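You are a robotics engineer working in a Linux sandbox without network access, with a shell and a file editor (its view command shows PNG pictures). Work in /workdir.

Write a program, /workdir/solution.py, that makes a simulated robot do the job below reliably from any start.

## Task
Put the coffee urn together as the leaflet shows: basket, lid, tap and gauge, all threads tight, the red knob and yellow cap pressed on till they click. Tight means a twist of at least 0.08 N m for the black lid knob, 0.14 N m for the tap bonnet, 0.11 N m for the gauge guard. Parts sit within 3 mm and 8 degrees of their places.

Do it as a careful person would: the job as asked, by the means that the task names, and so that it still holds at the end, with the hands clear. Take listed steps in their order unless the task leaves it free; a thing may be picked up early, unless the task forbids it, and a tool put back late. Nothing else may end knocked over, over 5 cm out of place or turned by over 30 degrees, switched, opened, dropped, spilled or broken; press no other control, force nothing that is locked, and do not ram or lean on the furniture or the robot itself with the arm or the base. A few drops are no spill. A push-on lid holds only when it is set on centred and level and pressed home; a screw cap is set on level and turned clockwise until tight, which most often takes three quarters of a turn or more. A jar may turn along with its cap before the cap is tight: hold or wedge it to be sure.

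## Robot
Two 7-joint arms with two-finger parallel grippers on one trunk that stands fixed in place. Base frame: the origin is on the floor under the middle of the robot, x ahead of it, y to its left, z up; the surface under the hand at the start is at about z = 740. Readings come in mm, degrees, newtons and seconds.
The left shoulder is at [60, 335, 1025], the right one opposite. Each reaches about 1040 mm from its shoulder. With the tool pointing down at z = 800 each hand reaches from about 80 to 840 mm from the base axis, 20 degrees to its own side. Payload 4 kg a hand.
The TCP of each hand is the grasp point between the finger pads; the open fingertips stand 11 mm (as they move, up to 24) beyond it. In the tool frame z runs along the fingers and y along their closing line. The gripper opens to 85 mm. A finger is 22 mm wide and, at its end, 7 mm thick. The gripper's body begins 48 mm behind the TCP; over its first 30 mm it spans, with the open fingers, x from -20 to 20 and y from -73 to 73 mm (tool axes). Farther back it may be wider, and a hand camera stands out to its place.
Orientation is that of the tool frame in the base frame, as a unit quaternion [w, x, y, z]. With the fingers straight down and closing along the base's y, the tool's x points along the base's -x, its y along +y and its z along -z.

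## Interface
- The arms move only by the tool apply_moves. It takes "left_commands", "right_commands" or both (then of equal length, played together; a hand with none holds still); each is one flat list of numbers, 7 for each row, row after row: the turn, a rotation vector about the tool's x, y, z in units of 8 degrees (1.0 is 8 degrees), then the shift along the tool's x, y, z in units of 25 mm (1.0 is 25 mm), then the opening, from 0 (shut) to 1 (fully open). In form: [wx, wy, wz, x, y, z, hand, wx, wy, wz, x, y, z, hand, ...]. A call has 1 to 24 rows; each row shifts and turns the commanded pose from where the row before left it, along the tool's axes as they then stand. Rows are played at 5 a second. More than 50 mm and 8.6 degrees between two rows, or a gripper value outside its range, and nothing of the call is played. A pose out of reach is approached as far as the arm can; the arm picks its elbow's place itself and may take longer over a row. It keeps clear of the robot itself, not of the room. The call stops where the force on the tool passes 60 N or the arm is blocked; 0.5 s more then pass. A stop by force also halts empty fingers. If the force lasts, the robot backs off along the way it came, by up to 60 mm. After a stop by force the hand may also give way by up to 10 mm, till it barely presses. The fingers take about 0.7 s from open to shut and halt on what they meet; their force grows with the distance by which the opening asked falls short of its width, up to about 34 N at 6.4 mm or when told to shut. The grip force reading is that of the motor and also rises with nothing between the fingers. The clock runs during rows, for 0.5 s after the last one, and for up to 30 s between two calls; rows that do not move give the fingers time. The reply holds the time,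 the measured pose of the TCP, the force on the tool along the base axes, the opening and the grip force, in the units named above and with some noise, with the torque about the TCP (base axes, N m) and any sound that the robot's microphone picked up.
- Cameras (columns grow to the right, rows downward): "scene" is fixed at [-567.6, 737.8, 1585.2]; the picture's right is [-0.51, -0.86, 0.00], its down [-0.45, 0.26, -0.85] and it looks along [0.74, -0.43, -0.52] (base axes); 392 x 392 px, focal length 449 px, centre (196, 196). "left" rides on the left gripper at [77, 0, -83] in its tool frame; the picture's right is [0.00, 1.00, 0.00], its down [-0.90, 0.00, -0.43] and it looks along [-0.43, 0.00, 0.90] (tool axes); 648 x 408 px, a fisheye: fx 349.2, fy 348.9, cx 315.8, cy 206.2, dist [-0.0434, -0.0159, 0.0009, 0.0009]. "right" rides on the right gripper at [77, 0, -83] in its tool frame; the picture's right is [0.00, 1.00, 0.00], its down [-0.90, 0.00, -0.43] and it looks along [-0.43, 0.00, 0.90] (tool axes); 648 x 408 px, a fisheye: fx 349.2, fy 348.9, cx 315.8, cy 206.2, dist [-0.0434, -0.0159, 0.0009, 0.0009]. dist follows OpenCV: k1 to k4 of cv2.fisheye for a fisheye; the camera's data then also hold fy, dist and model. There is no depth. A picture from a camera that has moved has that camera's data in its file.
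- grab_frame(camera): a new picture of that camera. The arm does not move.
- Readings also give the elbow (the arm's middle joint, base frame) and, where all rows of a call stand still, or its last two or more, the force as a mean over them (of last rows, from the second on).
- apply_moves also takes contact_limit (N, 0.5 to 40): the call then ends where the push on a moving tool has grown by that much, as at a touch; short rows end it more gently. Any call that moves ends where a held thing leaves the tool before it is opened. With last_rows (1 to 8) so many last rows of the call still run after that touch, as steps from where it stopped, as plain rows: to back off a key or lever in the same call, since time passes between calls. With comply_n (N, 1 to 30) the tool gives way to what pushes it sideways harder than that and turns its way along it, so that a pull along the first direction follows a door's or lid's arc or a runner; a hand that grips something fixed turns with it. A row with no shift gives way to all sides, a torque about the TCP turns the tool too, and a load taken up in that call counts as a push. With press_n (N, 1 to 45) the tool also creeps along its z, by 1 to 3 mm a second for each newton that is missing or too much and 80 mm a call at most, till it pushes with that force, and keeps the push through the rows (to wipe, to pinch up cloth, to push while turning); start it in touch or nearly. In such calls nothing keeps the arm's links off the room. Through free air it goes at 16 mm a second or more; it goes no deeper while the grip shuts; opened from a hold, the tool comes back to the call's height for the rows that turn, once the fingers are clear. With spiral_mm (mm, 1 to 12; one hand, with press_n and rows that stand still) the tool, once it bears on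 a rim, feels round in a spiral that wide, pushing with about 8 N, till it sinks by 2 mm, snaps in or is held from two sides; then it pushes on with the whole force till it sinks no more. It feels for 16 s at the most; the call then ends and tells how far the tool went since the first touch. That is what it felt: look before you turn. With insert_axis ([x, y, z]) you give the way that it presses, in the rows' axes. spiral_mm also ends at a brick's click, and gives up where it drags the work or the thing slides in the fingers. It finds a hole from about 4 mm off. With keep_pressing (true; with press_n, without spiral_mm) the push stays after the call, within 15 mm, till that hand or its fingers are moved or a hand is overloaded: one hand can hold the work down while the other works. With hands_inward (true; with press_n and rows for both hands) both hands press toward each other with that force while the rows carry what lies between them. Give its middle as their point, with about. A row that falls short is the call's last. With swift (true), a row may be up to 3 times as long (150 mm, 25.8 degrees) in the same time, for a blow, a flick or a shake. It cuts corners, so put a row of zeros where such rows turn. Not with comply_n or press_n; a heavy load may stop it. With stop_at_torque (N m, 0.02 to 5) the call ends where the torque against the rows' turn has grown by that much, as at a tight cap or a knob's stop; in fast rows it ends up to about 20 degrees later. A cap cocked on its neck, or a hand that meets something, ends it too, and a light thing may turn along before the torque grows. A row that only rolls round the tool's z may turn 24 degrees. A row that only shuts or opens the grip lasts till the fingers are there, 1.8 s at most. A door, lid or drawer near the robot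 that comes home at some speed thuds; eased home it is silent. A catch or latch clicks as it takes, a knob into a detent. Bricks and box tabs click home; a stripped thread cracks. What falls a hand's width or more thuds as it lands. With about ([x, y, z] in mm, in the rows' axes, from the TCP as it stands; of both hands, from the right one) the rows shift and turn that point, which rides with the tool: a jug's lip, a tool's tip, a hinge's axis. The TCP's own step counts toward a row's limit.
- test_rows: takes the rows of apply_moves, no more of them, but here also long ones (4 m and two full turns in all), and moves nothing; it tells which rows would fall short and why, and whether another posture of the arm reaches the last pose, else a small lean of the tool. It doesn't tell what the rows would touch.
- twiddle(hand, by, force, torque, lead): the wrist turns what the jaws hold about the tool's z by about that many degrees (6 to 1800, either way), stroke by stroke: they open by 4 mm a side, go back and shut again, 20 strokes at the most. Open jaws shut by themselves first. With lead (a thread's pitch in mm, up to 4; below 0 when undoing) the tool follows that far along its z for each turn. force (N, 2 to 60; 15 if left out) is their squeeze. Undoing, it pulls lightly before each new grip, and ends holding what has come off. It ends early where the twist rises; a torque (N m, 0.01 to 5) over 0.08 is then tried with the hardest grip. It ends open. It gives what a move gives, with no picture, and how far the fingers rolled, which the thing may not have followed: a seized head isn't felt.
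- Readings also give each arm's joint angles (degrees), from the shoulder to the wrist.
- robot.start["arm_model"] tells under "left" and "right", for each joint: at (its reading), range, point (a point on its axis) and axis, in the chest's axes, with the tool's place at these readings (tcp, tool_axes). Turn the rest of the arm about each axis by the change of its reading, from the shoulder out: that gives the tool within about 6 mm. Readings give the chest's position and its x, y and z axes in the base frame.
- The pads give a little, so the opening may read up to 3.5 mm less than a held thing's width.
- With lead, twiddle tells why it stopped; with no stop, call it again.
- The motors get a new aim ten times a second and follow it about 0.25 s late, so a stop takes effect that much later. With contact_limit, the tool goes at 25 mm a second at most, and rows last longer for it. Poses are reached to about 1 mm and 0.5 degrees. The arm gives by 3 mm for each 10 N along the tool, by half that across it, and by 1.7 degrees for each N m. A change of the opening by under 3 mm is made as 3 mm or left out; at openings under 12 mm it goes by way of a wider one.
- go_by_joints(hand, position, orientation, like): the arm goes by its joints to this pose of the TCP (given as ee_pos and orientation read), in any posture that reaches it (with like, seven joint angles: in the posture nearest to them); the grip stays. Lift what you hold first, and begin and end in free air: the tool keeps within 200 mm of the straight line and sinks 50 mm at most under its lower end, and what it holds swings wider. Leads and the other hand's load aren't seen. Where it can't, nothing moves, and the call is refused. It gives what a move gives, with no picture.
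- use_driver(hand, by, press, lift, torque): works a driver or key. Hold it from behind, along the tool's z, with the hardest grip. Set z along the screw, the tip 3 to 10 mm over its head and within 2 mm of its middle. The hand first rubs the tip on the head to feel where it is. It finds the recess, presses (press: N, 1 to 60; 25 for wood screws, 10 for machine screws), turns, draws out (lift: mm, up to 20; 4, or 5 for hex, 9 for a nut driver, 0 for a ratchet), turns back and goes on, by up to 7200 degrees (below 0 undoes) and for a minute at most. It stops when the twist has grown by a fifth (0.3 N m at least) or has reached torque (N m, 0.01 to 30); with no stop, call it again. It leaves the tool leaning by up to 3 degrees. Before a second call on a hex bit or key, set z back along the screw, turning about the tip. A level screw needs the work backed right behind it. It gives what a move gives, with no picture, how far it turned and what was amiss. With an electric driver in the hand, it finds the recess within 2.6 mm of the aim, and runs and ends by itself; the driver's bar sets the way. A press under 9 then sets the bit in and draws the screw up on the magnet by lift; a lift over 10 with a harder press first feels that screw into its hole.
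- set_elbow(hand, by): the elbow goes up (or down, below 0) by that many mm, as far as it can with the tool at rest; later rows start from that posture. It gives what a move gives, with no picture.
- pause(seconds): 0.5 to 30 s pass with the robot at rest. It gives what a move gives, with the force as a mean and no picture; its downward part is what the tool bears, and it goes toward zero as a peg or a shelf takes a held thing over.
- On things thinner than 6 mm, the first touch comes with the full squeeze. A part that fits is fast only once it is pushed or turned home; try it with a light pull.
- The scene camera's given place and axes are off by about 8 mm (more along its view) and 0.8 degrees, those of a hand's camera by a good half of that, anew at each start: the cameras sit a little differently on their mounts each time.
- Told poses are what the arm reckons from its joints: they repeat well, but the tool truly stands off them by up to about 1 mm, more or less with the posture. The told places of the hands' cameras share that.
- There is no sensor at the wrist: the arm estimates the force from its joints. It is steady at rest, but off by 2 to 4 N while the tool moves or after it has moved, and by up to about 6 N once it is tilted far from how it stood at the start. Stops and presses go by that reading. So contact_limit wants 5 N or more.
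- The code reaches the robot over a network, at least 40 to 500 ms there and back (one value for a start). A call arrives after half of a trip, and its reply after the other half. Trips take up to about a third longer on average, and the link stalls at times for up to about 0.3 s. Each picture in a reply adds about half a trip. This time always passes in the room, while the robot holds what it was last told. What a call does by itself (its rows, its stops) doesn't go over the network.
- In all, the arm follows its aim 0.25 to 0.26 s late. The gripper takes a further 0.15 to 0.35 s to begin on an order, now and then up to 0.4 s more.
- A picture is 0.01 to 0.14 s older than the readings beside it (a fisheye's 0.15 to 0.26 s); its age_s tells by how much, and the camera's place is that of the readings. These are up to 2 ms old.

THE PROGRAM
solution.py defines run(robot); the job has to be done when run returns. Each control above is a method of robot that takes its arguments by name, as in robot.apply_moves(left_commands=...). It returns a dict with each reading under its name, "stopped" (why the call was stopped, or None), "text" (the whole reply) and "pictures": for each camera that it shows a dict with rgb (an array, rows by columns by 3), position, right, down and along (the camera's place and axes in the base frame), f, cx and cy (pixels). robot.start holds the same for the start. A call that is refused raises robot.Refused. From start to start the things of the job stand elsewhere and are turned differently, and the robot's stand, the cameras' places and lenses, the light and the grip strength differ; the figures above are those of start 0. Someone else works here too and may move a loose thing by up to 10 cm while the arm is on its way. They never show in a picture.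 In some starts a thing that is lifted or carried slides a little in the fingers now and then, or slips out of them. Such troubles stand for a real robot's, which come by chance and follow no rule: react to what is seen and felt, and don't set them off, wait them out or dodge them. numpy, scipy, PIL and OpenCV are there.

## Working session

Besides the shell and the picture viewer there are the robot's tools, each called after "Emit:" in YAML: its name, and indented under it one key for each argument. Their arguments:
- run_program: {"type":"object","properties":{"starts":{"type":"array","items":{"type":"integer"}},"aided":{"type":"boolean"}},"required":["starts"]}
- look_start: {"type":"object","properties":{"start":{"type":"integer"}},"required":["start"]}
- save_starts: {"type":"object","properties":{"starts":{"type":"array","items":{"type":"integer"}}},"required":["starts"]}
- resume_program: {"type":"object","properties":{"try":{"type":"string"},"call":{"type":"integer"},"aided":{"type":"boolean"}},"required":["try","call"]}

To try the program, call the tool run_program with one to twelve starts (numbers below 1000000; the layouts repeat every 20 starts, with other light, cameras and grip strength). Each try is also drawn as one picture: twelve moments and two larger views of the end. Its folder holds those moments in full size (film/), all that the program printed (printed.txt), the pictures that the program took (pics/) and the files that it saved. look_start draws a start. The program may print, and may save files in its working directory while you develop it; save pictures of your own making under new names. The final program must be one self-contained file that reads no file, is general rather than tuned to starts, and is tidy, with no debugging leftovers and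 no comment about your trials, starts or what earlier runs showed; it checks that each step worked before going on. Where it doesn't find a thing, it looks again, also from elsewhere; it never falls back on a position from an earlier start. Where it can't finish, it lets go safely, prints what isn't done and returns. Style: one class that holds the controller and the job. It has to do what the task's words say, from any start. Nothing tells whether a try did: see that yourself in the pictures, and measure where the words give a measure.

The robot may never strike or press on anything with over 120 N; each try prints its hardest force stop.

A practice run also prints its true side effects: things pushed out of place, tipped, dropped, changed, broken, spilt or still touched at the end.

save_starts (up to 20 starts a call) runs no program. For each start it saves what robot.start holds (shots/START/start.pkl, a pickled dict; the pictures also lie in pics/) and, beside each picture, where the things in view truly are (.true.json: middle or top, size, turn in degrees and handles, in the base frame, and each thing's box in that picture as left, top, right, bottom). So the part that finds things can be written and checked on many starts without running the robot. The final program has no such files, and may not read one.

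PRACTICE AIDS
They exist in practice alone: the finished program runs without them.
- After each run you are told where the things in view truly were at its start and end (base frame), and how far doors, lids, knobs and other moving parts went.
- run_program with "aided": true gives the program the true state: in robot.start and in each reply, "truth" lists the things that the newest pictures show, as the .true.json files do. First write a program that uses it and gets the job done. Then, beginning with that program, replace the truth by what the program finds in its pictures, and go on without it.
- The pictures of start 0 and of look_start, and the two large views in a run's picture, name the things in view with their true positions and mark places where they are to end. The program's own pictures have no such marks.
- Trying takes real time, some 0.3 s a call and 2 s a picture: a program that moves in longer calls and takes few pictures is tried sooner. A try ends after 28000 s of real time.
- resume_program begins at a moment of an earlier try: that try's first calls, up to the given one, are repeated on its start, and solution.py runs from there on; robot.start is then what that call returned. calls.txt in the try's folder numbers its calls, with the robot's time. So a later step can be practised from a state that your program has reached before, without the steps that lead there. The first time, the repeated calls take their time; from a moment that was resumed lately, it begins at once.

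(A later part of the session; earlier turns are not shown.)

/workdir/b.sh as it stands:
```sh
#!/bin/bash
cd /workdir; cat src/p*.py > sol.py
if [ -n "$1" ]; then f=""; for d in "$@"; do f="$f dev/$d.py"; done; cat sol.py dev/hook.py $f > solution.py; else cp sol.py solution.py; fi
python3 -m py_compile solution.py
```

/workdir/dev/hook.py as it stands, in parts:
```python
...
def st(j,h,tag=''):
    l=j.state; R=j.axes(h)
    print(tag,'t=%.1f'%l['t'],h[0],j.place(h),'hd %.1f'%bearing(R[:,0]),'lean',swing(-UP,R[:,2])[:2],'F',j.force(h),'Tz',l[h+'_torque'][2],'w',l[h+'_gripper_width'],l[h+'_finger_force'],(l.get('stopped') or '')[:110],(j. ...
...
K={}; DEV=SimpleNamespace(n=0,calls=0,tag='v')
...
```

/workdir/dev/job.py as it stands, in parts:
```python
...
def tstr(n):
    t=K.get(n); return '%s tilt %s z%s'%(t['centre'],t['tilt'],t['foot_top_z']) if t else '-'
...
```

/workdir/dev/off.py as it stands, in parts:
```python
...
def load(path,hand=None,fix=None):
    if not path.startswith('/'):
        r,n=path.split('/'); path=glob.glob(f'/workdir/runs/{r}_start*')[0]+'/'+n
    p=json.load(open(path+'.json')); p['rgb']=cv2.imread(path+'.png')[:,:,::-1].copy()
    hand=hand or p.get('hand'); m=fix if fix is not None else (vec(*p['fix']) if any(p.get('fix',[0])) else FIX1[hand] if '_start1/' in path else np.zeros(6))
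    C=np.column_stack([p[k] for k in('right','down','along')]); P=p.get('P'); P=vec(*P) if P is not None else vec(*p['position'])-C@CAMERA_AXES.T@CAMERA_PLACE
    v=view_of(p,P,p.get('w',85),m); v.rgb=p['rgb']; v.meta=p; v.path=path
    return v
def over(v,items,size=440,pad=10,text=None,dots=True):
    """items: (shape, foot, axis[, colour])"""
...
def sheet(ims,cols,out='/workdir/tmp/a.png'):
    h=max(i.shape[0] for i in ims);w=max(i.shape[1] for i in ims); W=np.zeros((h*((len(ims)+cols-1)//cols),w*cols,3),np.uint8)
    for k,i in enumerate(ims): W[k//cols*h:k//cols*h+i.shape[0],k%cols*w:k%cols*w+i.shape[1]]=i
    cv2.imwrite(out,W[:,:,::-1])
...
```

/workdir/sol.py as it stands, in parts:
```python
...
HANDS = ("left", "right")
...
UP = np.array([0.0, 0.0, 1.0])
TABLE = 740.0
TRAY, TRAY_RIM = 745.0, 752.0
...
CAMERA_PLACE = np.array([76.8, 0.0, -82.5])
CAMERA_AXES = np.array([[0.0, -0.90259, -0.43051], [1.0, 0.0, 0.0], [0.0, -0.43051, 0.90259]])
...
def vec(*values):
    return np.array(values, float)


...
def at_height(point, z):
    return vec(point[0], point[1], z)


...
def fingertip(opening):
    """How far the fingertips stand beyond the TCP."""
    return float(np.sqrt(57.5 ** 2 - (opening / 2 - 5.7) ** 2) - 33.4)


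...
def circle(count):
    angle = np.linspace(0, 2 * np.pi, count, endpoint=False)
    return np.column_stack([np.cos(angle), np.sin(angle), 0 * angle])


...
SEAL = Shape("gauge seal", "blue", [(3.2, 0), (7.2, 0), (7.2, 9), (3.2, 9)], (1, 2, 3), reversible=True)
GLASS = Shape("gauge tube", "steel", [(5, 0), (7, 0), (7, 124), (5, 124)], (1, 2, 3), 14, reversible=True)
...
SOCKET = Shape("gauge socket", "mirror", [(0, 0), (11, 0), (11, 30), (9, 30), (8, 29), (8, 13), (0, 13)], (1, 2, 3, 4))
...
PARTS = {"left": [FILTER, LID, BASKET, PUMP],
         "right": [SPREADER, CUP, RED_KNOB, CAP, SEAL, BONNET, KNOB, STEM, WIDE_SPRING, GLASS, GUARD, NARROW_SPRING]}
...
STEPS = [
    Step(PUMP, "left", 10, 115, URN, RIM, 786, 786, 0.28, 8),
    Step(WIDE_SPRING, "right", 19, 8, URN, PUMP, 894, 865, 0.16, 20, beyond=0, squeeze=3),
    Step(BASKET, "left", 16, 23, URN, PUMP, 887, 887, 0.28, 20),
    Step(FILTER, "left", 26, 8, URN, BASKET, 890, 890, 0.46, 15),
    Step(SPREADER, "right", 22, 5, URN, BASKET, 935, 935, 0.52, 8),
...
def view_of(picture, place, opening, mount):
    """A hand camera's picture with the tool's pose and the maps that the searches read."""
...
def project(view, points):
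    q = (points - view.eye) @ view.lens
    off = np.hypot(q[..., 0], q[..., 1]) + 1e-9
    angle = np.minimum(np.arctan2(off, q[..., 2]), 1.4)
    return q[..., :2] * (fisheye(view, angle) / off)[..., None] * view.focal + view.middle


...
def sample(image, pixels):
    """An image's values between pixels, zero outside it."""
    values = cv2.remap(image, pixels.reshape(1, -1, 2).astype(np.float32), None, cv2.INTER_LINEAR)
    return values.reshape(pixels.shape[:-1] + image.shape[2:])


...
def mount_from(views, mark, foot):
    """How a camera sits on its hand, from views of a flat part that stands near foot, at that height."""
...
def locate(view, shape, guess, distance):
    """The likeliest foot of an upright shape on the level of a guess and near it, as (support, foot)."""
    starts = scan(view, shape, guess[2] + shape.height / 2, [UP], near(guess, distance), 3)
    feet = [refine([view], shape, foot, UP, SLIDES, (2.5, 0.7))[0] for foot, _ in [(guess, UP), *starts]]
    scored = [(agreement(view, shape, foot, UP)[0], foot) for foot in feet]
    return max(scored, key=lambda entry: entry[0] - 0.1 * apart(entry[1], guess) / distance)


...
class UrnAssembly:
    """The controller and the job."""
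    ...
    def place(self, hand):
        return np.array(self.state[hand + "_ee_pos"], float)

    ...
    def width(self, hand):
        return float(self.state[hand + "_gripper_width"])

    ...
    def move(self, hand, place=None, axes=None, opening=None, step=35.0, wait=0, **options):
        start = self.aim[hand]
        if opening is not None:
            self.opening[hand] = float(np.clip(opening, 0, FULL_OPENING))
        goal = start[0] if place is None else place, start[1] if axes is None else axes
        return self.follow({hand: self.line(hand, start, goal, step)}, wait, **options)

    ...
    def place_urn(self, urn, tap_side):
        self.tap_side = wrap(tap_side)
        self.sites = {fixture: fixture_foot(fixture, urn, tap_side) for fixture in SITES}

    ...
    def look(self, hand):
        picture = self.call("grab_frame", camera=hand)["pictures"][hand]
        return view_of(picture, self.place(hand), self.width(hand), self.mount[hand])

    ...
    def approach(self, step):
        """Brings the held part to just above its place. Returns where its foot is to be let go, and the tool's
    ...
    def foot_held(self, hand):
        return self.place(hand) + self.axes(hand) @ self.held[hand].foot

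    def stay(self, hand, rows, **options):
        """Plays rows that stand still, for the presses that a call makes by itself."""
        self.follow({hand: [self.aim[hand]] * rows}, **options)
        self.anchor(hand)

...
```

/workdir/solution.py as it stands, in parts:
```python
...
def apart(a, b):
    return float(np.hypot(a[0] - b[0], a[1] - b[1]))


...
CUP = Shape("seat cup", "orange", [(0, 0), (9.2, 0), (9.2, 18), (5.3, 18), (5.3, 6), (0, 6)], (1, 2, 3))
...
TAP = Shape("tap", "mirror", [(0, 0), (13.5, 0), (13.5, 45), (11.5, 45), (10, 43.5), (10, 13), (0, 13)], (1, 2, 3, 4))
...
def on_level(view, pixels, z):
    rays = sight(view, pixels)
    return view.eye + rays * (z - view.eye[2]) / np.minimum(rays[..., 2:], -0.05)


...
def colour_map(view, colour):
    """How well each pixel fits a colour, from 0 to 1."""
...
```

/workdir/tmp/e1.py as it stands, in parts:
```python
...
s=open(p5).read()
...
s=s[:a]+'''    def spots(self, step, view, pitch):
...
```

View /workdir/tmp/m1.png

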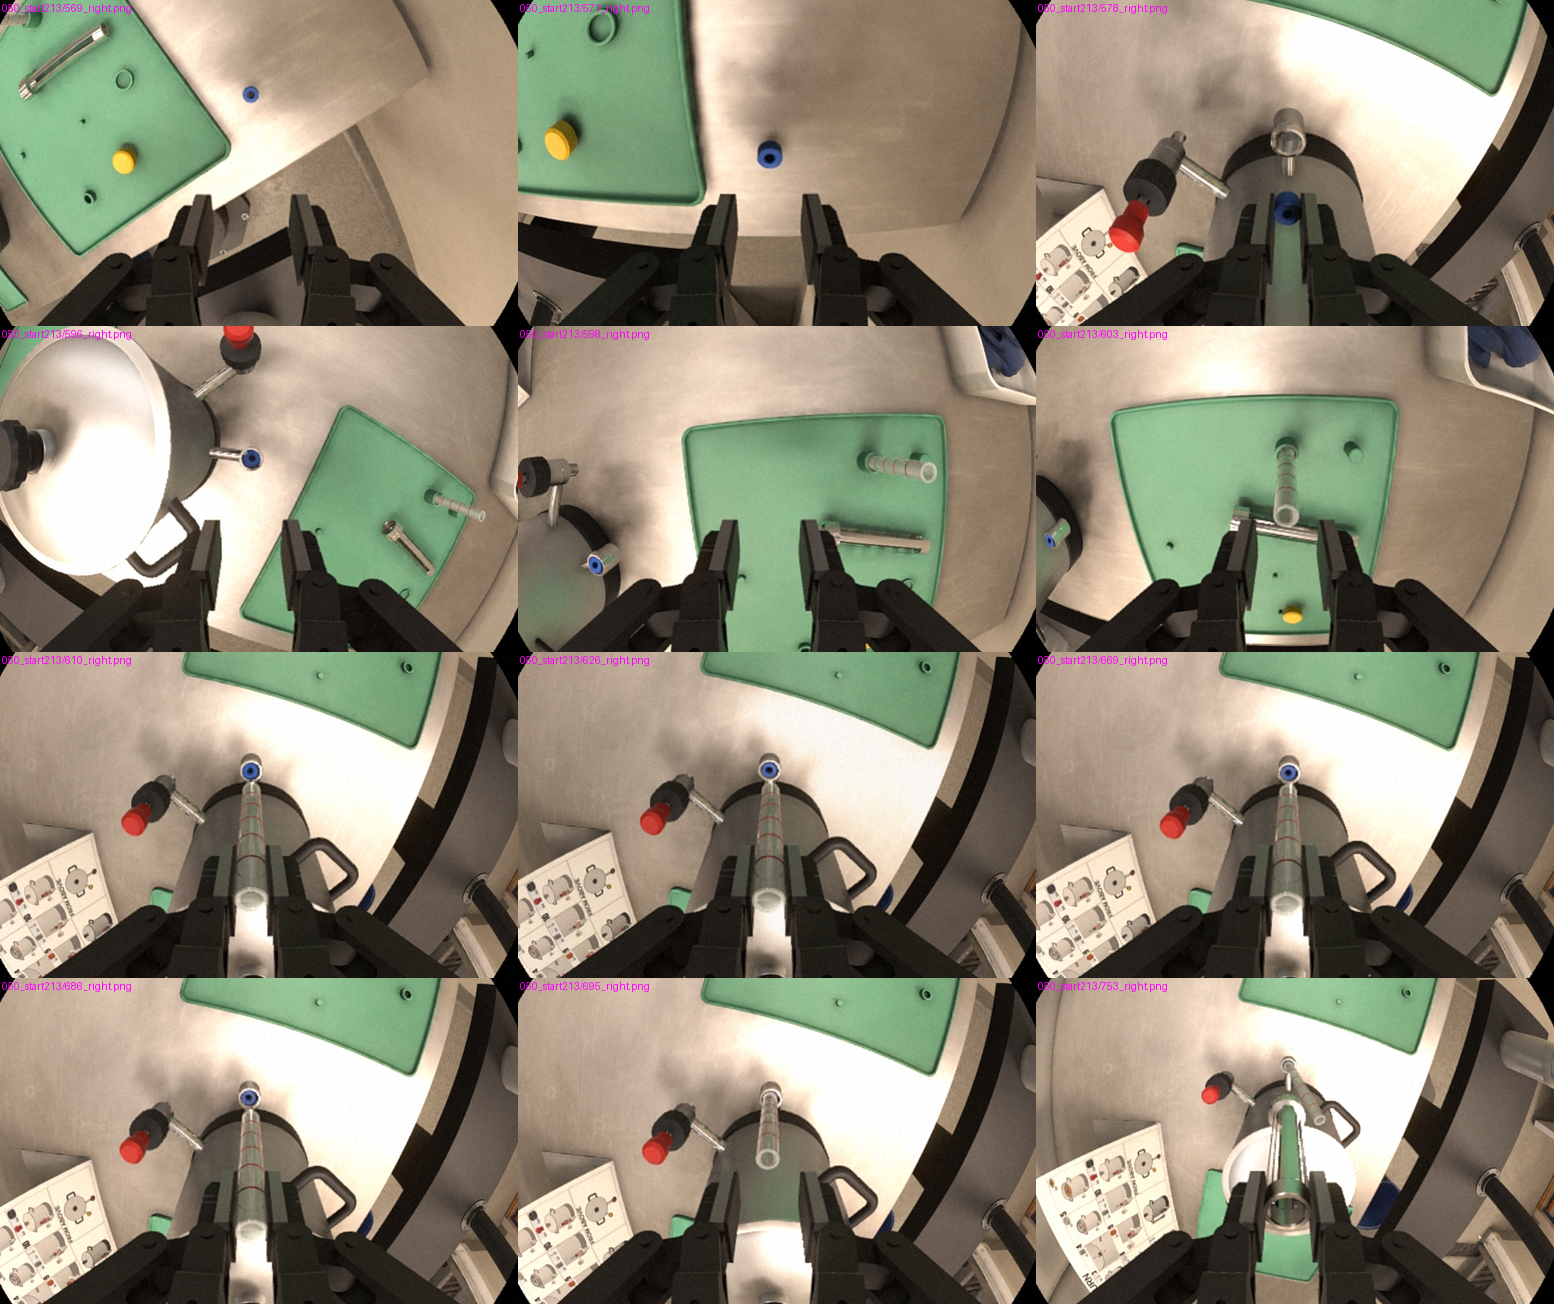

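View /workdir/tmp/m2.png

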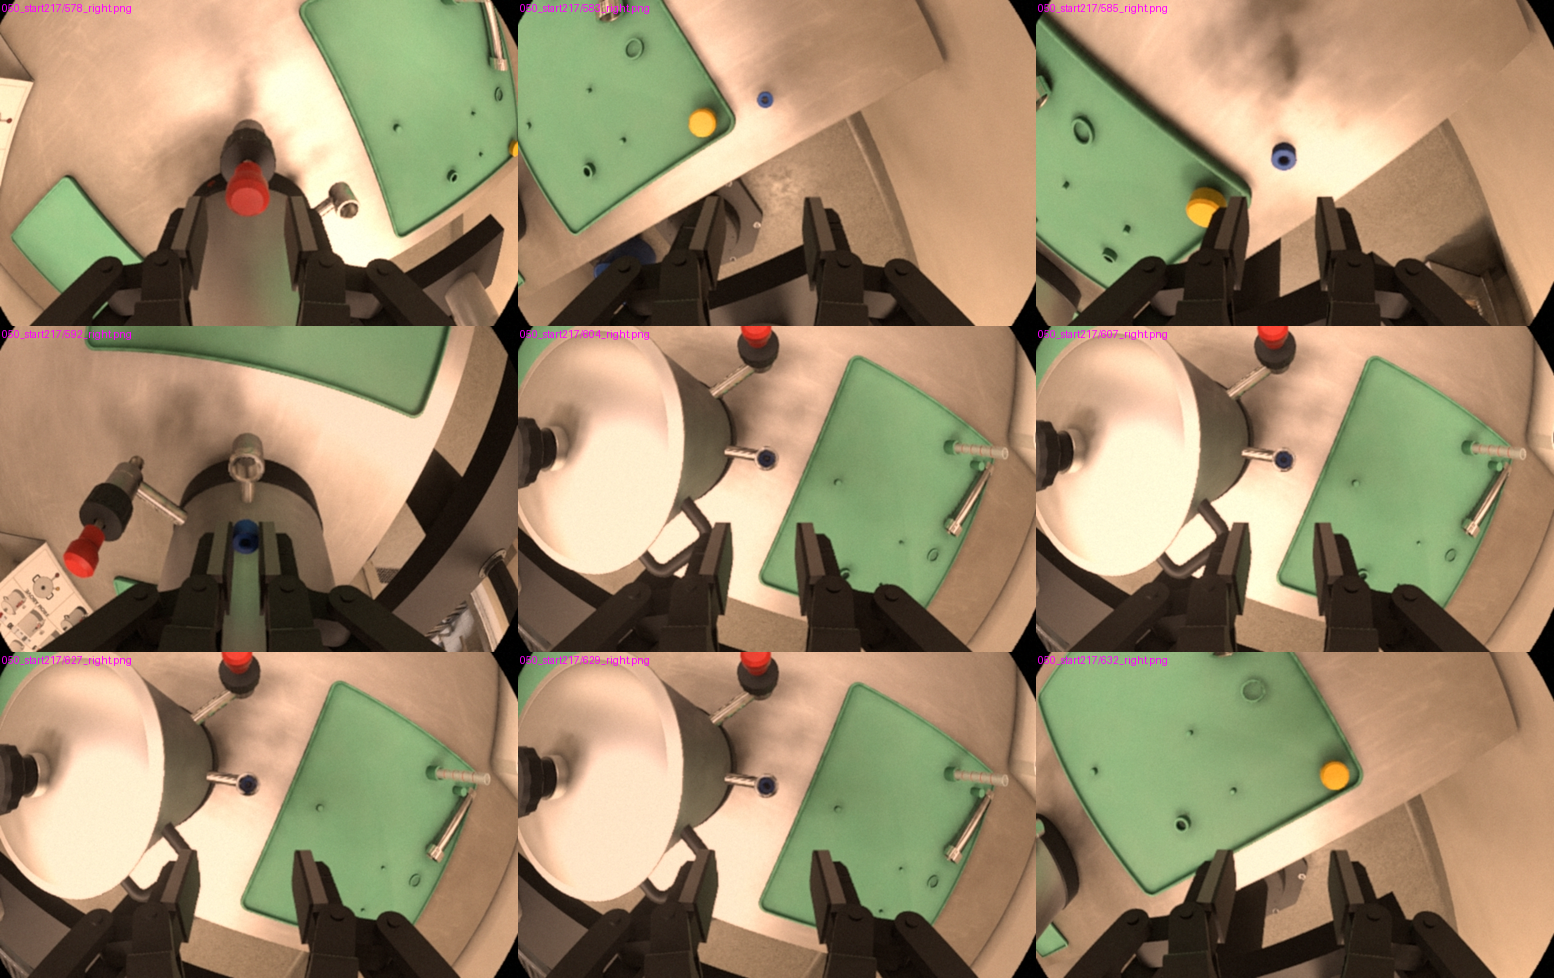

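```bash
cd /workdir && cat > dev/fin.py <<'E'
"""Offline tools for runs of the hand-in file."""
from off import *
import pickle, io, contextlib
def pics(d): return sorted(f[:-4] for f in glob.glob('/workdir/runs/%s/pics/*.png'%d) if not os.path.basename(f).startswith('000'))
def callno(d):
    c=[int(l.split()[0]) for l in open('/workdir/runs/%s/calls.txt'%d) if 'grab_frame' in l]
    return {int(os.path.basename(f)[:3]) if os.path.basename(f)[3]=='_' else int(os.path.basename(f)[:4]):n for f,n in zip(pics(d),c)}
def raw(f,m=np.zeros(6),w=85):
    p=json.load(open(f+'.json')); p['rgb']=cv2.imread(f+'.png')[:,:,::-1].copy()
    C=np.column_stack([p[k] for k in('right','down','along')]); Pl=vec(*p['position'])-C@CAMERA_AXES.T@CAMERA_PLACE
    v=view_of(p,Pl,w,m); v.meta=p; v.rgb=p['rgb']; v.path=f; return v
def mounts(d):
    c='/workdir/tmp/mount_%s.pkl'%d
    if not os.path.exists(c):
        M={}
        for h in HANDS:
            vs=[raw(f) for f in [f for f in pics(d) if f.endswith(h)][6:14]]
            with contextlib.redirect_stdout(io.StringIO()): M[h]=mount_from(vs,PARTS[h][0],at_height(vs[4].place,TRAY))[0]
        pickle.dump(M,open(c,'wb'))
    return pickle.load(open(c,'rb'))
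def V(d,n,h='right',w=85): return raw('/workdir/runs/%s/pics/%03d_%s'%(d,n,h),mounts(d)[h],w)
E
cat > tmp/d217.py <<'E'
from fin import *
ims=[]
for d,ns,site in (('050_start217',(604,607,627,629),vec(523,-147,812)),('050_start213',(596,),vec(528,-119,812))):
    print(d,mounts(d)['right'])
    for n in ns:
        v=V(d,n,w=28); s,f=locate(v,SEAL,site,9); so,g=locate(v,SOCKET,at_height(site,799),9)
        px=project(v,at_height(g,821)+5.3*circle(12)); rgb=sample(v.image,px)
        hsv=cv2.cvtColor(rgb[None]/255,cv2.COLOR_RGB2HSV)[0]
        print(n,'call',callno(d)[n],round(s,2),f,'socket',round(so,2),g,'rgb',rgb.mean(0),'hsv',hsv.mean(0),hsv.std(0),'img mean',v.image[v.free].mean(0))
        ims.append(over(v,[(SEAL,f,UP)],size=300,pad=14,dots=False,text=str(n)))
print({k:v for k,v in callno('050_start213').items() if 560<k<700})
for n in (598,610,626,669,686):
    v=V('050_start213',n,w=14); ims.append(over(v,[(SEAL,vec(528,-119,820),UP)],size=300,pad=14,dots=False,text=str(n)))
sheet(ims,5)
E
PYTHONPATH=dev:$PYTHONPATH python3 tmp/d217.py; sed -n 530,575p runs/050_start213/calls.txt | tr '\n' ';'
```

```text
050_start217 [-2.35  2.87  2.3  -0.11  0.03 -0.13]
604 call 550 0.0 [ 522.96 -146.91  812.  ] socket 0.68 [ 522.14 -148.24  799.  ] rgb [54.96 48.04 55.11] hsv [267.06   0.17   0.23] [86.17  0.03  0.03] img mean [177.68 160.52 126.93]
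607 call 553 0.05 [ 522.57 -146.86  812.  ] socket 0.6 [ 522.69 -147.85  799.  ] rgb [59.24 55.08 69.36] hsv [260.07   0.2    0.27] [14.01  0.03  0.01] img mean [183.66 168.35 133.24]
627 call 572 0.02 [ 522.82 -147.61  812.  ] socket 0.66 [ 522.79 -147.51  799.  ] rgb [55.05 47.86 54.71] hsv [308.43   0.18   0.23] [37.63  0.03  0.03] img mean [178.48 161.4  127.65]
629 call 574 0.0 [ 523.16 -146.97  812.  ] socket 0.64 [ 522.74 -148.62  799.  ] rgb [52.07 46.27 56.12] hsv [281.82   0.19   0.22] [27.62  0.04  0.01] img mean [173.33 154.46 122.09]
050_start213 [-1.16  0.11 -1.   -0.09 -0.22  0.02]
596 call 543 0.7 [ 527.87 -119.88  812.  ] socket 0.68 [ 526.53 -119.89  799.  ] rgb [ 55.88  71.31 117.74] hsv [225.22   0.52   0.46] [1.48 0.05 0.03] img mean [173.42 169.31 150.23]
{563: 511, 566: 514, 569: 516, 571: 518, 578: 525, 596: 543, 598: 545, 601: 547, 603: 549, 610: 556, 626: 572, 647: 592, 658: 603, 660: 605, 662: 607, 669: 614, 686: 630, 695: 639, 698: 642}
530 1082.4 s apply_moves;531 1083.8 s apply_moves;532 1085.5 s apply_moves;533 1087.5 s apply_moves;534 1089.2 s apply_moves;535 1092.1 s apply_moves;536 1093.2 s apply_moves;537 1095.1 s apply_moves;538 1096.2 s apply_moves;539 1098.1 s apply_moves;540 1099.2 s apply_moves;541 1101.2 s apply_moves;542 1105.7 s apply_moves;543 1106.1 s grab_frame;544 1108.5 s apply_moves;545 1108.9 s grab_frame;546 1110.8 s apply_moves;547 1111.2 s grab_frame;548 1114.0 s apply_moves;549 1114.4 s grab_frame;550 1115.7 s apply_moves;551 1118.2 s apply_moves;552 1120.4 s apply_moves;553 1121.5 s apply_moves;554 1123.2 s apply_moves;555 1127.5 s apply_moves;556 1127.9 s grab_frame;557 1129.5 s apply_moves;558 1131.0 s apply_moves;559 1132.6 s apply_moves;560 1133.9 s apply_moves;561 1135.6 s apply_moves;562 1136.9 s apply_moves;563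 1138.7 s apply_moves;564 1140.0 s apply_moves;565 1141.8 s apply_moves;566 1143.1 s apply_moves;567 1144.8 s apply_moves;568 1146.1 s apply_moves;569 1147.8 s apply_moves;570 1149.3 s apply_moves;571 1151.0 s apply_moves;572 1151.4 s grab_frame;573 1153.0 s apply_moves;574 1154.6 s apply_moves;575 1156.5 s apply_moves;
```

View /workdir/tmp/a.png

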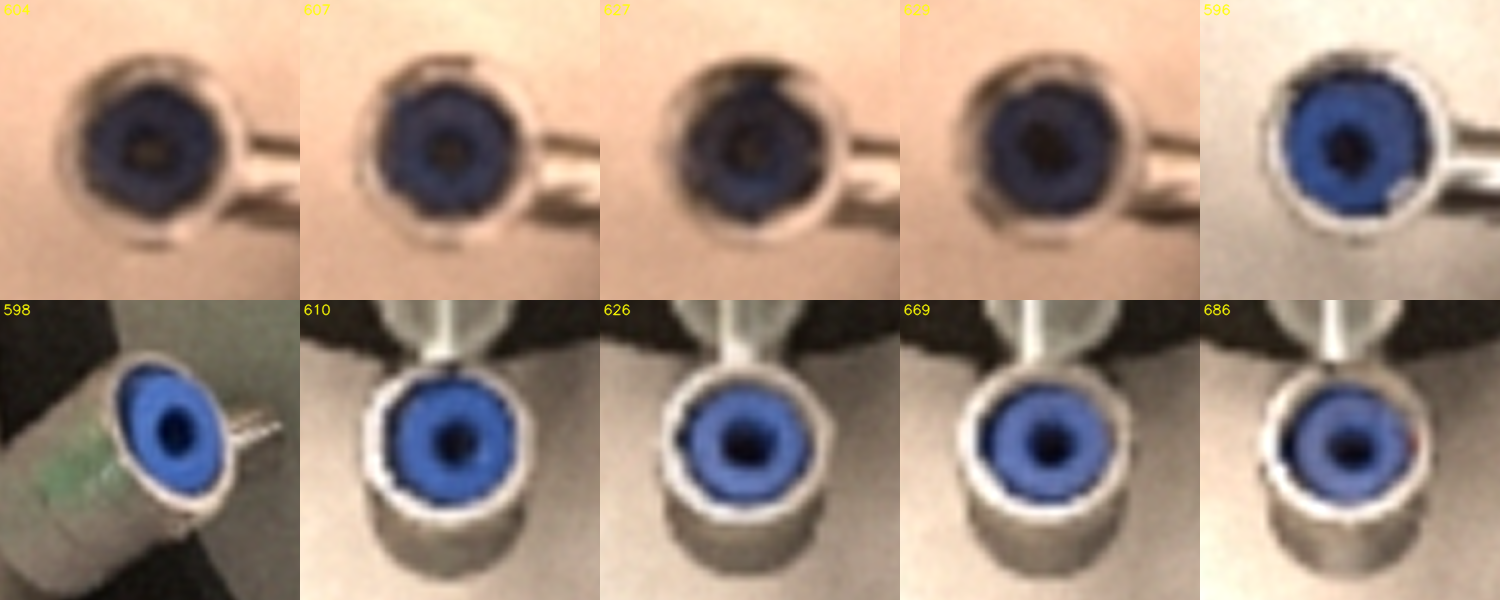

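```bash
cd /workdir
cat > dev/etamp.py <<'E'
def run(robot):
    j=UrnAssembly(robot); h='right'; S={s.part:s for s in STEPS}; DEV.n=500; s=S[GLASS]
    j.mount[h]=vec(-1.16,0.11,-1.,-0.09,-0.22,0.02)
    j.opening[h]=8.0; j.opening['left']=j.width('left'); j.origin=vec(565,-276); j.place_urn(vec(494,-8,TABLE),-27); j.sites[SOCKET]=vec(527,-119.5,799); j.fitted=STEPS[:13]
    j.held[h]=SimpleNamespace(part=GLASS,foot=vec(0,0,95+fingertip(14)),axis=-UP,width=j.width(h))
    def seen(t):
        st(j,h,'   %s'%t); tag(t); K.clear(); j.look(h); print('  >>',t,'seal',tstr('gauge seal'),'glass',tstr('gauge tube'),'foot',j.foot_held(h))
    try:
        end,axes,off=j.approach(s); seen('approach')
        j.move(h,end-off-3*UP,step=4,contact_limit=6); seen('touch')
        for f in (6,9,12,12,15,18,22,26):
            j.stay(h,8,press_n=f); seen('press%d'%f)
        j.move(h,j.place(h)+25*UP,step=8,wait=1); seen('up')
    except (Setback,Unfinished) as e: print('ABORT',e)
    print('END'+'\n'*2500)
E
./b.sh _res job etamp; cat > tmp/blue.py <<'E'
from fin import *
import re
from multiprocessing import Pool
SITE={'047':None}
def one(d):
    out=[]; fs=[f for f in pics(d) if f.endswith('right')]
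    m=mounts(d)['right']; P=[(f,json.load(open(f+'.json'))) for f in fs]
    # pictures taken from about 280 above the tray, next to the urn
    for f,p in P[25:]:
        e=vec(*p['position'])
        if 1010<e[2]<1130 and 490<e[0]<690 and -210<e[1]<-20 and p['along'][2]<-0.95: out.append(f)
    return d,out
ds=[os.path.basename(d) for d in sorted(glob.glob('/workdir/runs/047_*')+glob.glob('/workdir/runs/050_*'))]
with Pool(1) as Pl: res=Pl.map(one,ds)
pickle.dump(res,open('/workdir/tmp/seatpics.pkl','wb'))
for d,o in res: print(d,[os.path.basename(f)[:3] for f in o])
E
(PYTHONPATH=dev:$PYTHONPATH nice python3 tmp/blue.py > tmp/blue.txt 2>&1 &)
```

```text
(no output)
```

Emit:
resume_program:
  try: "050_start213"
  call: 556
  aided: true

```text
start 213: the program ran to its end; ended at 1163 s after 25 calls; force stops 0; side effects: cu glass is still touched; picture: runs/051_start213/film.png
truly, at the start (base frame, mm): coffee urn body middle [498.0, -39.0, 847.0], turned -3.0 degrees; pump tube middle [554.0, 188.0, 827.0], turned -92.0 degrees; wide basket spring middle [475.0, -241.0, 756.0], turned -90.0 degrees; coffee basket middle [375.0, 219.0, 769.0], turned -92.0 degrees; mesh filter middle [368.0, 355.0, 756.0], turned 85.0 degrees; water spreader middle [565.0, -276.0, 753.0], turned -90.0 degrees; urn lid middle [537.0, 331.0, 766.0], turned -92.0 degrees; seat cup middle [365.0, -241.0, 754.0], turned -90.0 degrees; tap stem middle [365.0, -306.0, 776.0], turned -90.0 degrees; narrow tap spring middle [340.0, -432.0, 755.0], turned -76.0 degrees; gauge seal middle [348.0, -527.0, 744.0], turned -53.0 degrees; gauge tube middle [590.0, -381.0, 807.0], turned -90.0 degrees; black lid knob middle [518.0, -517.0, 754.0], turned 12.0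 degrees; tap bonnet middle [440.0, -301.0, 756.0], turned -90.0 degrees; red tap knob middle [435.0, -366.0, 760.0], turned -90.0 degrees; gauge guard middle [512.0, -391.0, 758.0], turned -106.0 degrees
truly, at the end (base frame, mm): coffee urn body middle [526.0, -23.0, 847.0], turned 63.0 degrees; pump tube middle [496.0, -7.0, 868.0], turned -130.0 degrees; wide basket spring middle [496.0, -7.0, 876.0], turned -42.0 degrees; coffee basket middle [496.0, -7.0, 911.0], turned -107.0 degrees; mesh filter middle [496.0, -7.0, 901.0], turned 73.0 degrees; water spreader middle [496.0, -7.0, 943.0], turned -75.0 degrees; urn lid middle [495.0, -8.0, 967.0], turned -130.0 degrees; seat cup middle [615.0, -69.0, 821.0], turned -145.0 degrees; tap stem middle [615.0, -69.0, 849.0], turned -117.0 degrees; narrow tap spring middle [616.0, -70.0, 843.0], turned -94.0 degrees; gauge seal middle [528.0, -119.0, 816.0], turned -117.0 degrees; gauge tube middle [528.0, -120.0, 898.0], turned -162.0 degrees; black lid knob middle [495.0, -8.0, 991.0], turned 109.0 degrees; tap bonnet middle [615.0, -69.0, 847.0], turned -147.0 degrees; red tap knob middle [615.0, -69.0, 883.0], turned -117.0 degrees; gauge guard middle [506.0, -390.0, 757.0], turned 172.0 degrees
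```

```bash
cd /workdir && cp tmp/final_050.py solution.py; grep -v '^$' runs/051_start213/printed.txt | cut -c1-200; cat tmp/blue.txt
```

```text
   grip gauge tube 0.4 0.57 [7.25 0.   3.75] 3.9999999999426574
   aim gauge tube gauge socket 0.78 [ 527.53 -119.33  799.  ] [0.53 0.17 0.  ]
   true guide - inhand [528.0, -120.0, 945.0] tilt 0 z[883.0, 1008.0]
   approach t=1133.0 r [ 528.3 -119.1  955.7] hd -73.9 lean [-0.16 -0.02] F [-0.9 -0.3 -0.2] Tz -0.09 w 13.7 18.4  
  >> approach seal [527.0, -120.0, 828.0] tilt 21 z[820.0, 835.0] glass [529.0, -120.0, 898.0] tilt 0 z[836.0, 960.0] foot [ 528.35 -119.43  836.62]
   touch t=1135.2 r [ 528.7 -118.3  952.4] hd -73.9 lean [-0.16 -0.02] F [-1.3 -0.1  0.1] Tz -0.17 w 13.7 18.1 stopped in row 3 (right hand): the force on the tool changed by as much as was asked; the
  >> touch seal [527.0, -119.0, 827.0] tilt 12 z[820.0, 833.0] glass [528.0, -119.0, 895.0] tilt 0 z[833.0, 957.0] foot [ 528.75 -118.63  833.32]
   press6 t=1138.3 r [ 528.3 -119.1  951.5] hd -73.9 lean [-0.16 -0.02] F [-1.5 -0.3  5.2] Tz -0.15 w 13.7 18.4  
  >> press6 seal [527.0, -119.0, 826.0] tilt 11 z[820.0, 833.0] glass [528.0, -119.0, 894.0] tilt 0 z[832.0, 956.0] foot [ 528.35 -119.43  832.42]
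   press9 t=1141.4 r [ 528.5 -118.6  949.5] hd -73.9 lean [-0.16 -0.02] F [-2.9 -0.8  9.7] Tz -0.09 w 13.7 18.7  
  >> press9 seal [527.0, -119.0, 825.0] tilt 1 z[820.0, 830.0] glass [528.0, -119.0, 892.0] tilt 1 z[830.0, 954.0] foot [ 528.55 -118.93  830.42]
   press12 t=1144.6 r [ 528.8 -118.5  947.8] hd -73.9 lean [ 0.02 -0.16] F [-2.8 -0.2 11.9] Tz -0.04 w 13.7 18.4  
  >> press12 seal [528.0, -119.0, 824.0] tilt 1 z[819.0, 828.0] glass [528.0, -119.0, 890.0] tilt 1 z[828.0, 952.0] foot [ 529.13 -118.45  828.72]
   press12 t=1147.7 r [ 528.8 -118.6  947.1] hd -73.9 lean [ 0.02 -0.16] F [-2.8 -0.2 11.8] Tz -0.04 w 13.7 19.0  
  >> press12 seal [528.0, -119.0, 823.0] tilt 1 z[818.0, 827.0] glass [528.0, -119.0, 889.0] tilt 1 z[827.0, 951.0] foot [ 529.13 -118.55  828.02]
   press15 t=1150.8 r [ 529.5 -118.1  943.3] hd -73.9 lean [ 0.02 -0.16] F [-3.1 -0.9 13.6] Tz -0.1 w 13.7 18.6  
  >> press15 seal [528.0, -119.0, 819.0] tilt 1 z[814.0, 824.0] glass [529.0, -119.0, 886.0] tilt 1 z[823.0, 948.0] foot [ 529.83 -118.05  824.22]
   press18 t=1153.9 r [ 528.9 -118.1  934.4] hd -73.9 lean [ 0.18 -0.14] F [-3.4 -0.3 13.6] Tz -0.02 w 13.7 18.9  
   TRUE INHAND gauge tube [ 0.85  0.52 -4.62] tilt 0 t 1153.9
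  >> press18 seal [528.0, -119.0, 816.0] tilt 0 z[812.0, 821.0] glass [529.0, -119.0, 882.0] tilt 0 z[820.0, 944.0] foot [ 529.19 -117.72  815.32]
   press22 t=1157.0 r [ 529.2 -118.4  921. ] hd -73.9 lean [ 0.02 -0.16] F [-3.3 -1.3 15.3] Tz -0.13 w 13.7 18.2  
   TRUE INHAND gauge tube [  0.61   0.54 -18.28] tilt 0 t 1157.0
  >> press22 seal [528.0, -119.0, 816.0] tilt 0 z[811.0, 821.0] glass [529.0, -119.0, 882.0] tilt 0 z[820.0, 944.0] foot [ 529.53 -118.35  801.92]
   press26 t=1160.1 r [ 529.1 -118.1  899. ] hd -73.9 lean [ 0.02 -0.16] F [-4.8 -1.2 14.3] Tz -0.16 w 13.7 18.6  
   TRUE INHAND gauge tube [  0.84   0.43 -40.19] tilt 0 t 1160.1
  >> press26 seal [528.0, -119.0, 816.0] tilt 0 z[811.0, 820.0] glass [529.0, -119.0, 882.0] tilt 0 z[820.0, 944.0] foot [ 529.43 -118.05  779.92]
   up t=1162.6 r [ 527.6 -119.2  914.4] hd -73.9 lean [-0.16 -0.02] F [-2.1  0.  -1.5] Tz -0.19 w 13.7 18.1  
   TRUE INHAND gauge tube [  1.02  -0.03 -40.66] tilt 0 t 1162.6
  >> up seal [528.0, -119.0, 816.0] tilt 0 z[812.0, 821.0] glass [528.0, -120.0, 898.0] tilt 0 z[836.0, 960.0] foot [ 527.65 -119.53  795.32]
END
047_start200 ['611', '651']
047_start201 ['413', '662']
047_start202 ['395', '599']
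047_start203 ['668']
047_start204 ['402', '607', '609']
047_start205 ['381', '633']
047_start206 ['432', '696']
047_start207 ['590', '592']
047_start208 ['397', '603']
047_start209 []
047_start210 ['421', '625', '627']
047_start211 ['568', '570', '614']
050_start212 ['425', '661', '725']
050_start213 ['409', '596', '744']
050_start214 ['190', '421', '645']
050_start215 ['439', '456', '682', '727']
050_start216 ['402', '622']
050_start217 ['399', '604', '607', '627', '629', '669', '672']
050_start218 ['395', '594', '659']
050_start219 ['394', '600', '669']
050_start226 ['410', '740', '787']
050_start228 ['400', '606']
050_start234 ['195', '402', '607']
050_start238 ['400', '608', '672']
```

```bash
cd /workdir; cmp solution.py tmp/final_050.py
grep -h "lower gauge tube" runs/03[07]_*/printed.txt | awk '{print}' | cut -c1-60 | tr '\n' ';' | sed 's/   lower gauge tube//g; s/t=[0-9.]* r \[[^;]*//g' | cut -c1-1500; echo; cat > tmp/blue2.py <<'E'
from fin import *
res=pickle.load(open('/workdir/tmp/seatpics.pkl','rb'))
def blueness(v):
    r,g,b=cv2.split(v.image+4)
    x=np.log(b/np.maximum(r,g)); return x,np.median(x[v.free&(colour_map(v,'green')<0.1)&(v.image.max(2)<250)])
for d,fs in res:
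    m=mounts(d)['right']
    for f in fs:
        n=int(os.path.basename(f)[:3])
        if n<370: continue
        v=raw(f,m,28); below=on_level(v,v.middle,799)
        if 380<n<470:
            s,t=locate(v,TAP,at_height(v.eye,799)+vec(0,0,0),45)
            if s<.3: continue
            c,cf=locate(v,CUP,at_height(t,812),9)
            so,g=locate(v,SOCKET,t+vec(-90,-46,0),12); x,w=blueness(v)
            px=project(v,at_height(g,821)+5.3*circle(12))
            print(d[-3:],n,'CUP %.2f'%c,'empty socket %.2f blue %.2f max %.2f white %.2f'%(so,sample(x,px).mean()-w,sample(x,px).max()-w,w))
        else:
            so,g=locate(v,SOCKET,at_height(v.eye,799),45)
            if so<.45 or apart(g,v.eye)>40: continue
            s,sf=locate(v,SEAL,at_height(g,812),9); x,w=blueness(v); px=project(v,at_height(g,821)+5.3*circle(12))
            print(d[-3:],n,'                 SEAL %.2f socket %.2f blue %.2f min %.2f white %.2f'%(s,so,sample(x,px).mean()-w,sample(x,px).min()-w,w))
E
PYTHONPATH=dev:$PYTHONPATH python3 tmp/blue2.py
```

```text
 [ 0.86 -0.35  0.  ] ; [ 0.5   0.49 -0.2 ] ; [ 0.21  0.58 -0.6 ] ; [-0.59 -0.15  0.3 ] ; [-0.02  0.37 -0.8 ] ; [-0.3   0.12 -0.2 ] ; [-0.34 -0.5  -0.5 ] ; [ 0.54  0.99 14.5 ] ; [-0.99 -1.59 15.3 ] ; [ 0.31 -1.49 14.7 ] ; [ 1.08  2.11 11.91] ; [-1.74 -0.8  10.7 ] ; [-0.14 -2.5   9.8 ] ; [-1.08  0.39  9.3 ] ; [ 1.22 -0.61  9.2 ] ; [ 2.09 -0.07  8.6 ] ; [1.9  1.13 7.8 ] ; [-1.09  2.19  8.7 ] ; [-2.2  -0.77  8.6 ] ; [-0.42 -2.72  7.5 ] ; [ 0.4  -1.35  7.2 ] ; [0.64 0.28 7.4 ] ; [ 0.44 -1.12  7.2 ] ; [ 1.98 -0.89  7.21] ; [ 1.04 -0.02  6.9 ] ; [-0.16 -0.92  6.8 ] ; [ 0.34 -1.62  6.6 ] ; [0.44 0.27 6.6 ] ; [1.07 0.39 6.41] ; [1.8  0.13 6.2 ] ; [0.6  2.83 8.9 ] ; [0.17 1.99 5.71] ; [-1.36  1.07  5.4 ] ; [-0.91 -0.65  4.9 ] ; [-0.2  -1.37  4.6 ]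 ; [ 0.14 -0.15  5.  ] ; [-0.49 -0.09  4.8 ] ; [1.67 0.35 4.4 ] ; [1.02 1.36 4.  ] ; [-0.59  0.81  3.8 ] ; [-0.27  0.38  0.  ] ; [0.14 0.05 0.  ] ; [ 0.5   0.73 13.7 ] ; [ 0.4  -0.59 12.7 ] ; [ 0.76 -0.74 10.1 ] ; [-0.69 -0.72  9.4 ] ; [-1.69 -0.62  9.4 ] ; [ 0.3  -1.17  8.9 ] ; [-0.02  0.56  8.8 ] ; [ 0.1  -1.22  8.7 ] ; [ 1.84 -0.38  8.4 ] ; [0.39 1.53 8.5 ] ; [-1.18  0.15  8.1 ] ; [-1.77  0.07  8.2 ] ; [-0.57 -2.13  8.  ] ; [ 0.09 -3.47  7.7 ] ; [0.34 0.3  9.2 ] ; [-0.8  -0.77  9.1 ] ; [0.6  0.03 8.8 ] ; [0.47 1.04 8.5 ] ; [-1.55  0.52  8.41] ; [-0.23 -0.96  8.3 ] ; [ 0.82 -0.1   8.3 ] ; [-0.62 -0.84  8.  ] ; [2.97 0.31 7.9 ] ; [0.98 3.26 8.8 ] ; [-0.95  1.02  7.5 ] ; [-1.53  0.81  7.6 ] ; [-0.72 -1.84  7.3 ] ; [ 0.63 -1.73  7.2 ] ; [ 0.81 

201 413 CUP 0.59 empty socket 0.55 blue 0.12 max 0.15 white -0.19
201 662                  SEAL 0.40 socket 0.60 blue 0.41 min 0.30 white -0.19
202 395 CUP 0.63 empty socket 0.49 blue 0.10 max 0.14 white -0.15
202 599                  SEAL 0.38 socket 0.61 blue 0.40 min 0.35 white -0.16
203 668                  SEAL 0.62 socket 0.63 blue 0.45 min 0.39 white -0.09
204 402 CUP 0.43 empty socket 0.48 blue 0.02 max 0.06 white -0.06
204 607                  SEAL 0.46 socket 0.47 blue 0.40 min 0.31 white -0.07
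205 381 CUP 0.47 empty socket 0.42 blue 0.13 max 0.14 white -0.17
205 633                  SEAL 0.26 socket 0.64 blue 0.43 min 0.30 white -0.16
206 432 CUP 0.38 empty socket 0.53 blue 0.06 max 0.10 white -0.13
206 696                  SEAL 0.55 socket 0.66 blue 0.43 min 0.29 white -0.12
207 590                  SEAL 0.70 socket 0.72 blue 0.50 min 0.46 white -0.18
208 397 CUP 0.53 empty socket 0.58 blue 0.07 max 0.09 white -0.08
208 603                  SEAL 0.62 socket 0.66 blue 0.39 min 0.22 white -0.07
210 421 CUP 0.63 empty socket 0.51 blue 0.14 max 0.21 white -0.28
210 625                  SEAL 0.04 socket 0.60 blue 0.43 min 0.38 white -0.28
210 627                  SEAL 0.14 socket 0.64 blue 0.47 min 0.30 white -0.29
211 568                  SEAL 0.20 socket 0.69 blue 0.35 min 0.30 white -0.14
211 614                  SEAL 0.00 socket 0.64 blue -0.01 min -0.11 white -0.17
212 425 CUP 0.39 empty socket 0.54 blue 0.08 max 0.11 white -0.09
212 661                  SEAL 0.45 socket 0.65 blue 0.41 min 0.29 white -0.10
213 409 CUP 0.49 empty socket 0.49 blue 0.12 max 0.23 white -0.23
213 596                  SEAL 0.70 socket 0.68 blue 0.71 min 0.65 white -0.23
213 744                  SEAL 0.00 socket 0.49 blue 0.00 min -0.05 white -0.24
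214 421 CUP 0.15 empty socket 0.58 blue 0.02 max 0.06 white 0.01
214 645                  SEAL 0.66 socket 0.54 blue 0.47 min 0.43 white 0.01
215 456 CUP 0.48 empty socket 0.61 blue 0.08 max 0.11 white -0.16
215 682                  SEAL 0.57 socket 0.67 blue 0.48 min 0.43 white -0.18
215 727                  SEAL 0.00 socket 0.60 blue -0.02 min -0.11 white -0.18
216 402 CUP 0.11 empty socket 0.55 blue 0.04 max 0.06 white 0.01
216 622                  SEAL 0.53 socket 0.54 blue 0.36 min 0.28 white 0.02
217 399 CUP 0.44 empty socket 0.45 blue 0.18 max 0.25 white -0.44
217 604                  SEAL 0.00 socket 0.68 blue 0.46 min 0.26 white -0.45
217 607                  SEAL 0.05 socket 0.60 blue 0.60 min 0.49 white -0.45
217 627                  SEAL 0.02 socket 0.66 blue 0.43 min 0.27 white -0.45
217 629                  SEAL 0.00 socket 0.64 blue 0.52 min 0.37 white -0.44
218 395 CUP 0.65 empty socket 0.55 blue 0.10 max 0.12 white -0.14
218 594                  SEAL 0.65 socket 0.65 blue 0.50 min 0.44 white -0.16
218 659                  SEAL 0.00 socket 0.55 blue -0.02 min -0.15 white -0.15
219 394 CUP 0.56 empty socket 0.60 blue 0.12 max 0.15 white -0.18
219 600                  SEAL 0.55 socket 0.62 blue 0.49 min 0.40 white -0.19
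219 669                  SEAL 0.00 socket 0.46 blue 0.00 min -0.10 white -0.20
226 410 CUP 0.49 empty socket 0.41 blue 0.17 max 0.19 white -0.19
226 740                  SEAL 0.11 socket 0.69 blue 0.39 min 0.33 white -0.18
226 787                  SEAL 0.00 socket 0.51 blue 0.04 min -0.04 white -0.20
228 400 CUP 0.55 empty socket 0.50 blue 0.10 max 0.11 white -0.12
228 606                  SEAL 0.58 socket 0.74 blue 0.43 min 0.30 white -0.13
234 402 CUP 0.54 empty socket 0.45 blue 0.06 max 0.09 white -0.20
234 607                  SEAL 0.46 socket 0.54 blue 0.44 min 0.37 white -0.21
238 400 CUP 0.51 empty socket 0.61 blue 0.08 max 0.13 white -0.19
238 608                  SEAL 0.40 socket 0.67 blue 0.34 min 0.12 white -0.18
238 672                  SEAL 0.00 socket 0.57 blue -0.01 min -0.09 white -0.20
```

```bash
cd /workdir; ls; cat final.sh b.sh; wc -l src/*; cmp solution.py tmp/final_050.py && echo same
```

```text
__pycache__
b.sh
dev
final.sh
mk.sh
mont.py
pics
r.sh
runs
shots
show.sh
sol.py
solution.py
src
start0
tab.py
tmp
#!/bin/bash
cd /workdir; cat src/p*.py > sol.py; grep -v '# DEV' sol.py > solution.py; python3 -m py_compile solution.py
#!/bin/bash
cd /workdir; cat src/p*.py > sol.py
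if [ -n "$1" ]; then f=""; for d in "$@"; do f="$f dev/$d.py"; done; cat sol.py dev/hook.py $f > solution.py; else cp sol.py solution.py; fi
python3 -m py_compile solution.py
   91 src/p0_head.py
  153 src/p1_parts.py
  479 src/p2_vision.py
  247 src/p3_arm.py
  160 src/p4_find.py
  657 src/p5_job.py
 1787 total
same
```

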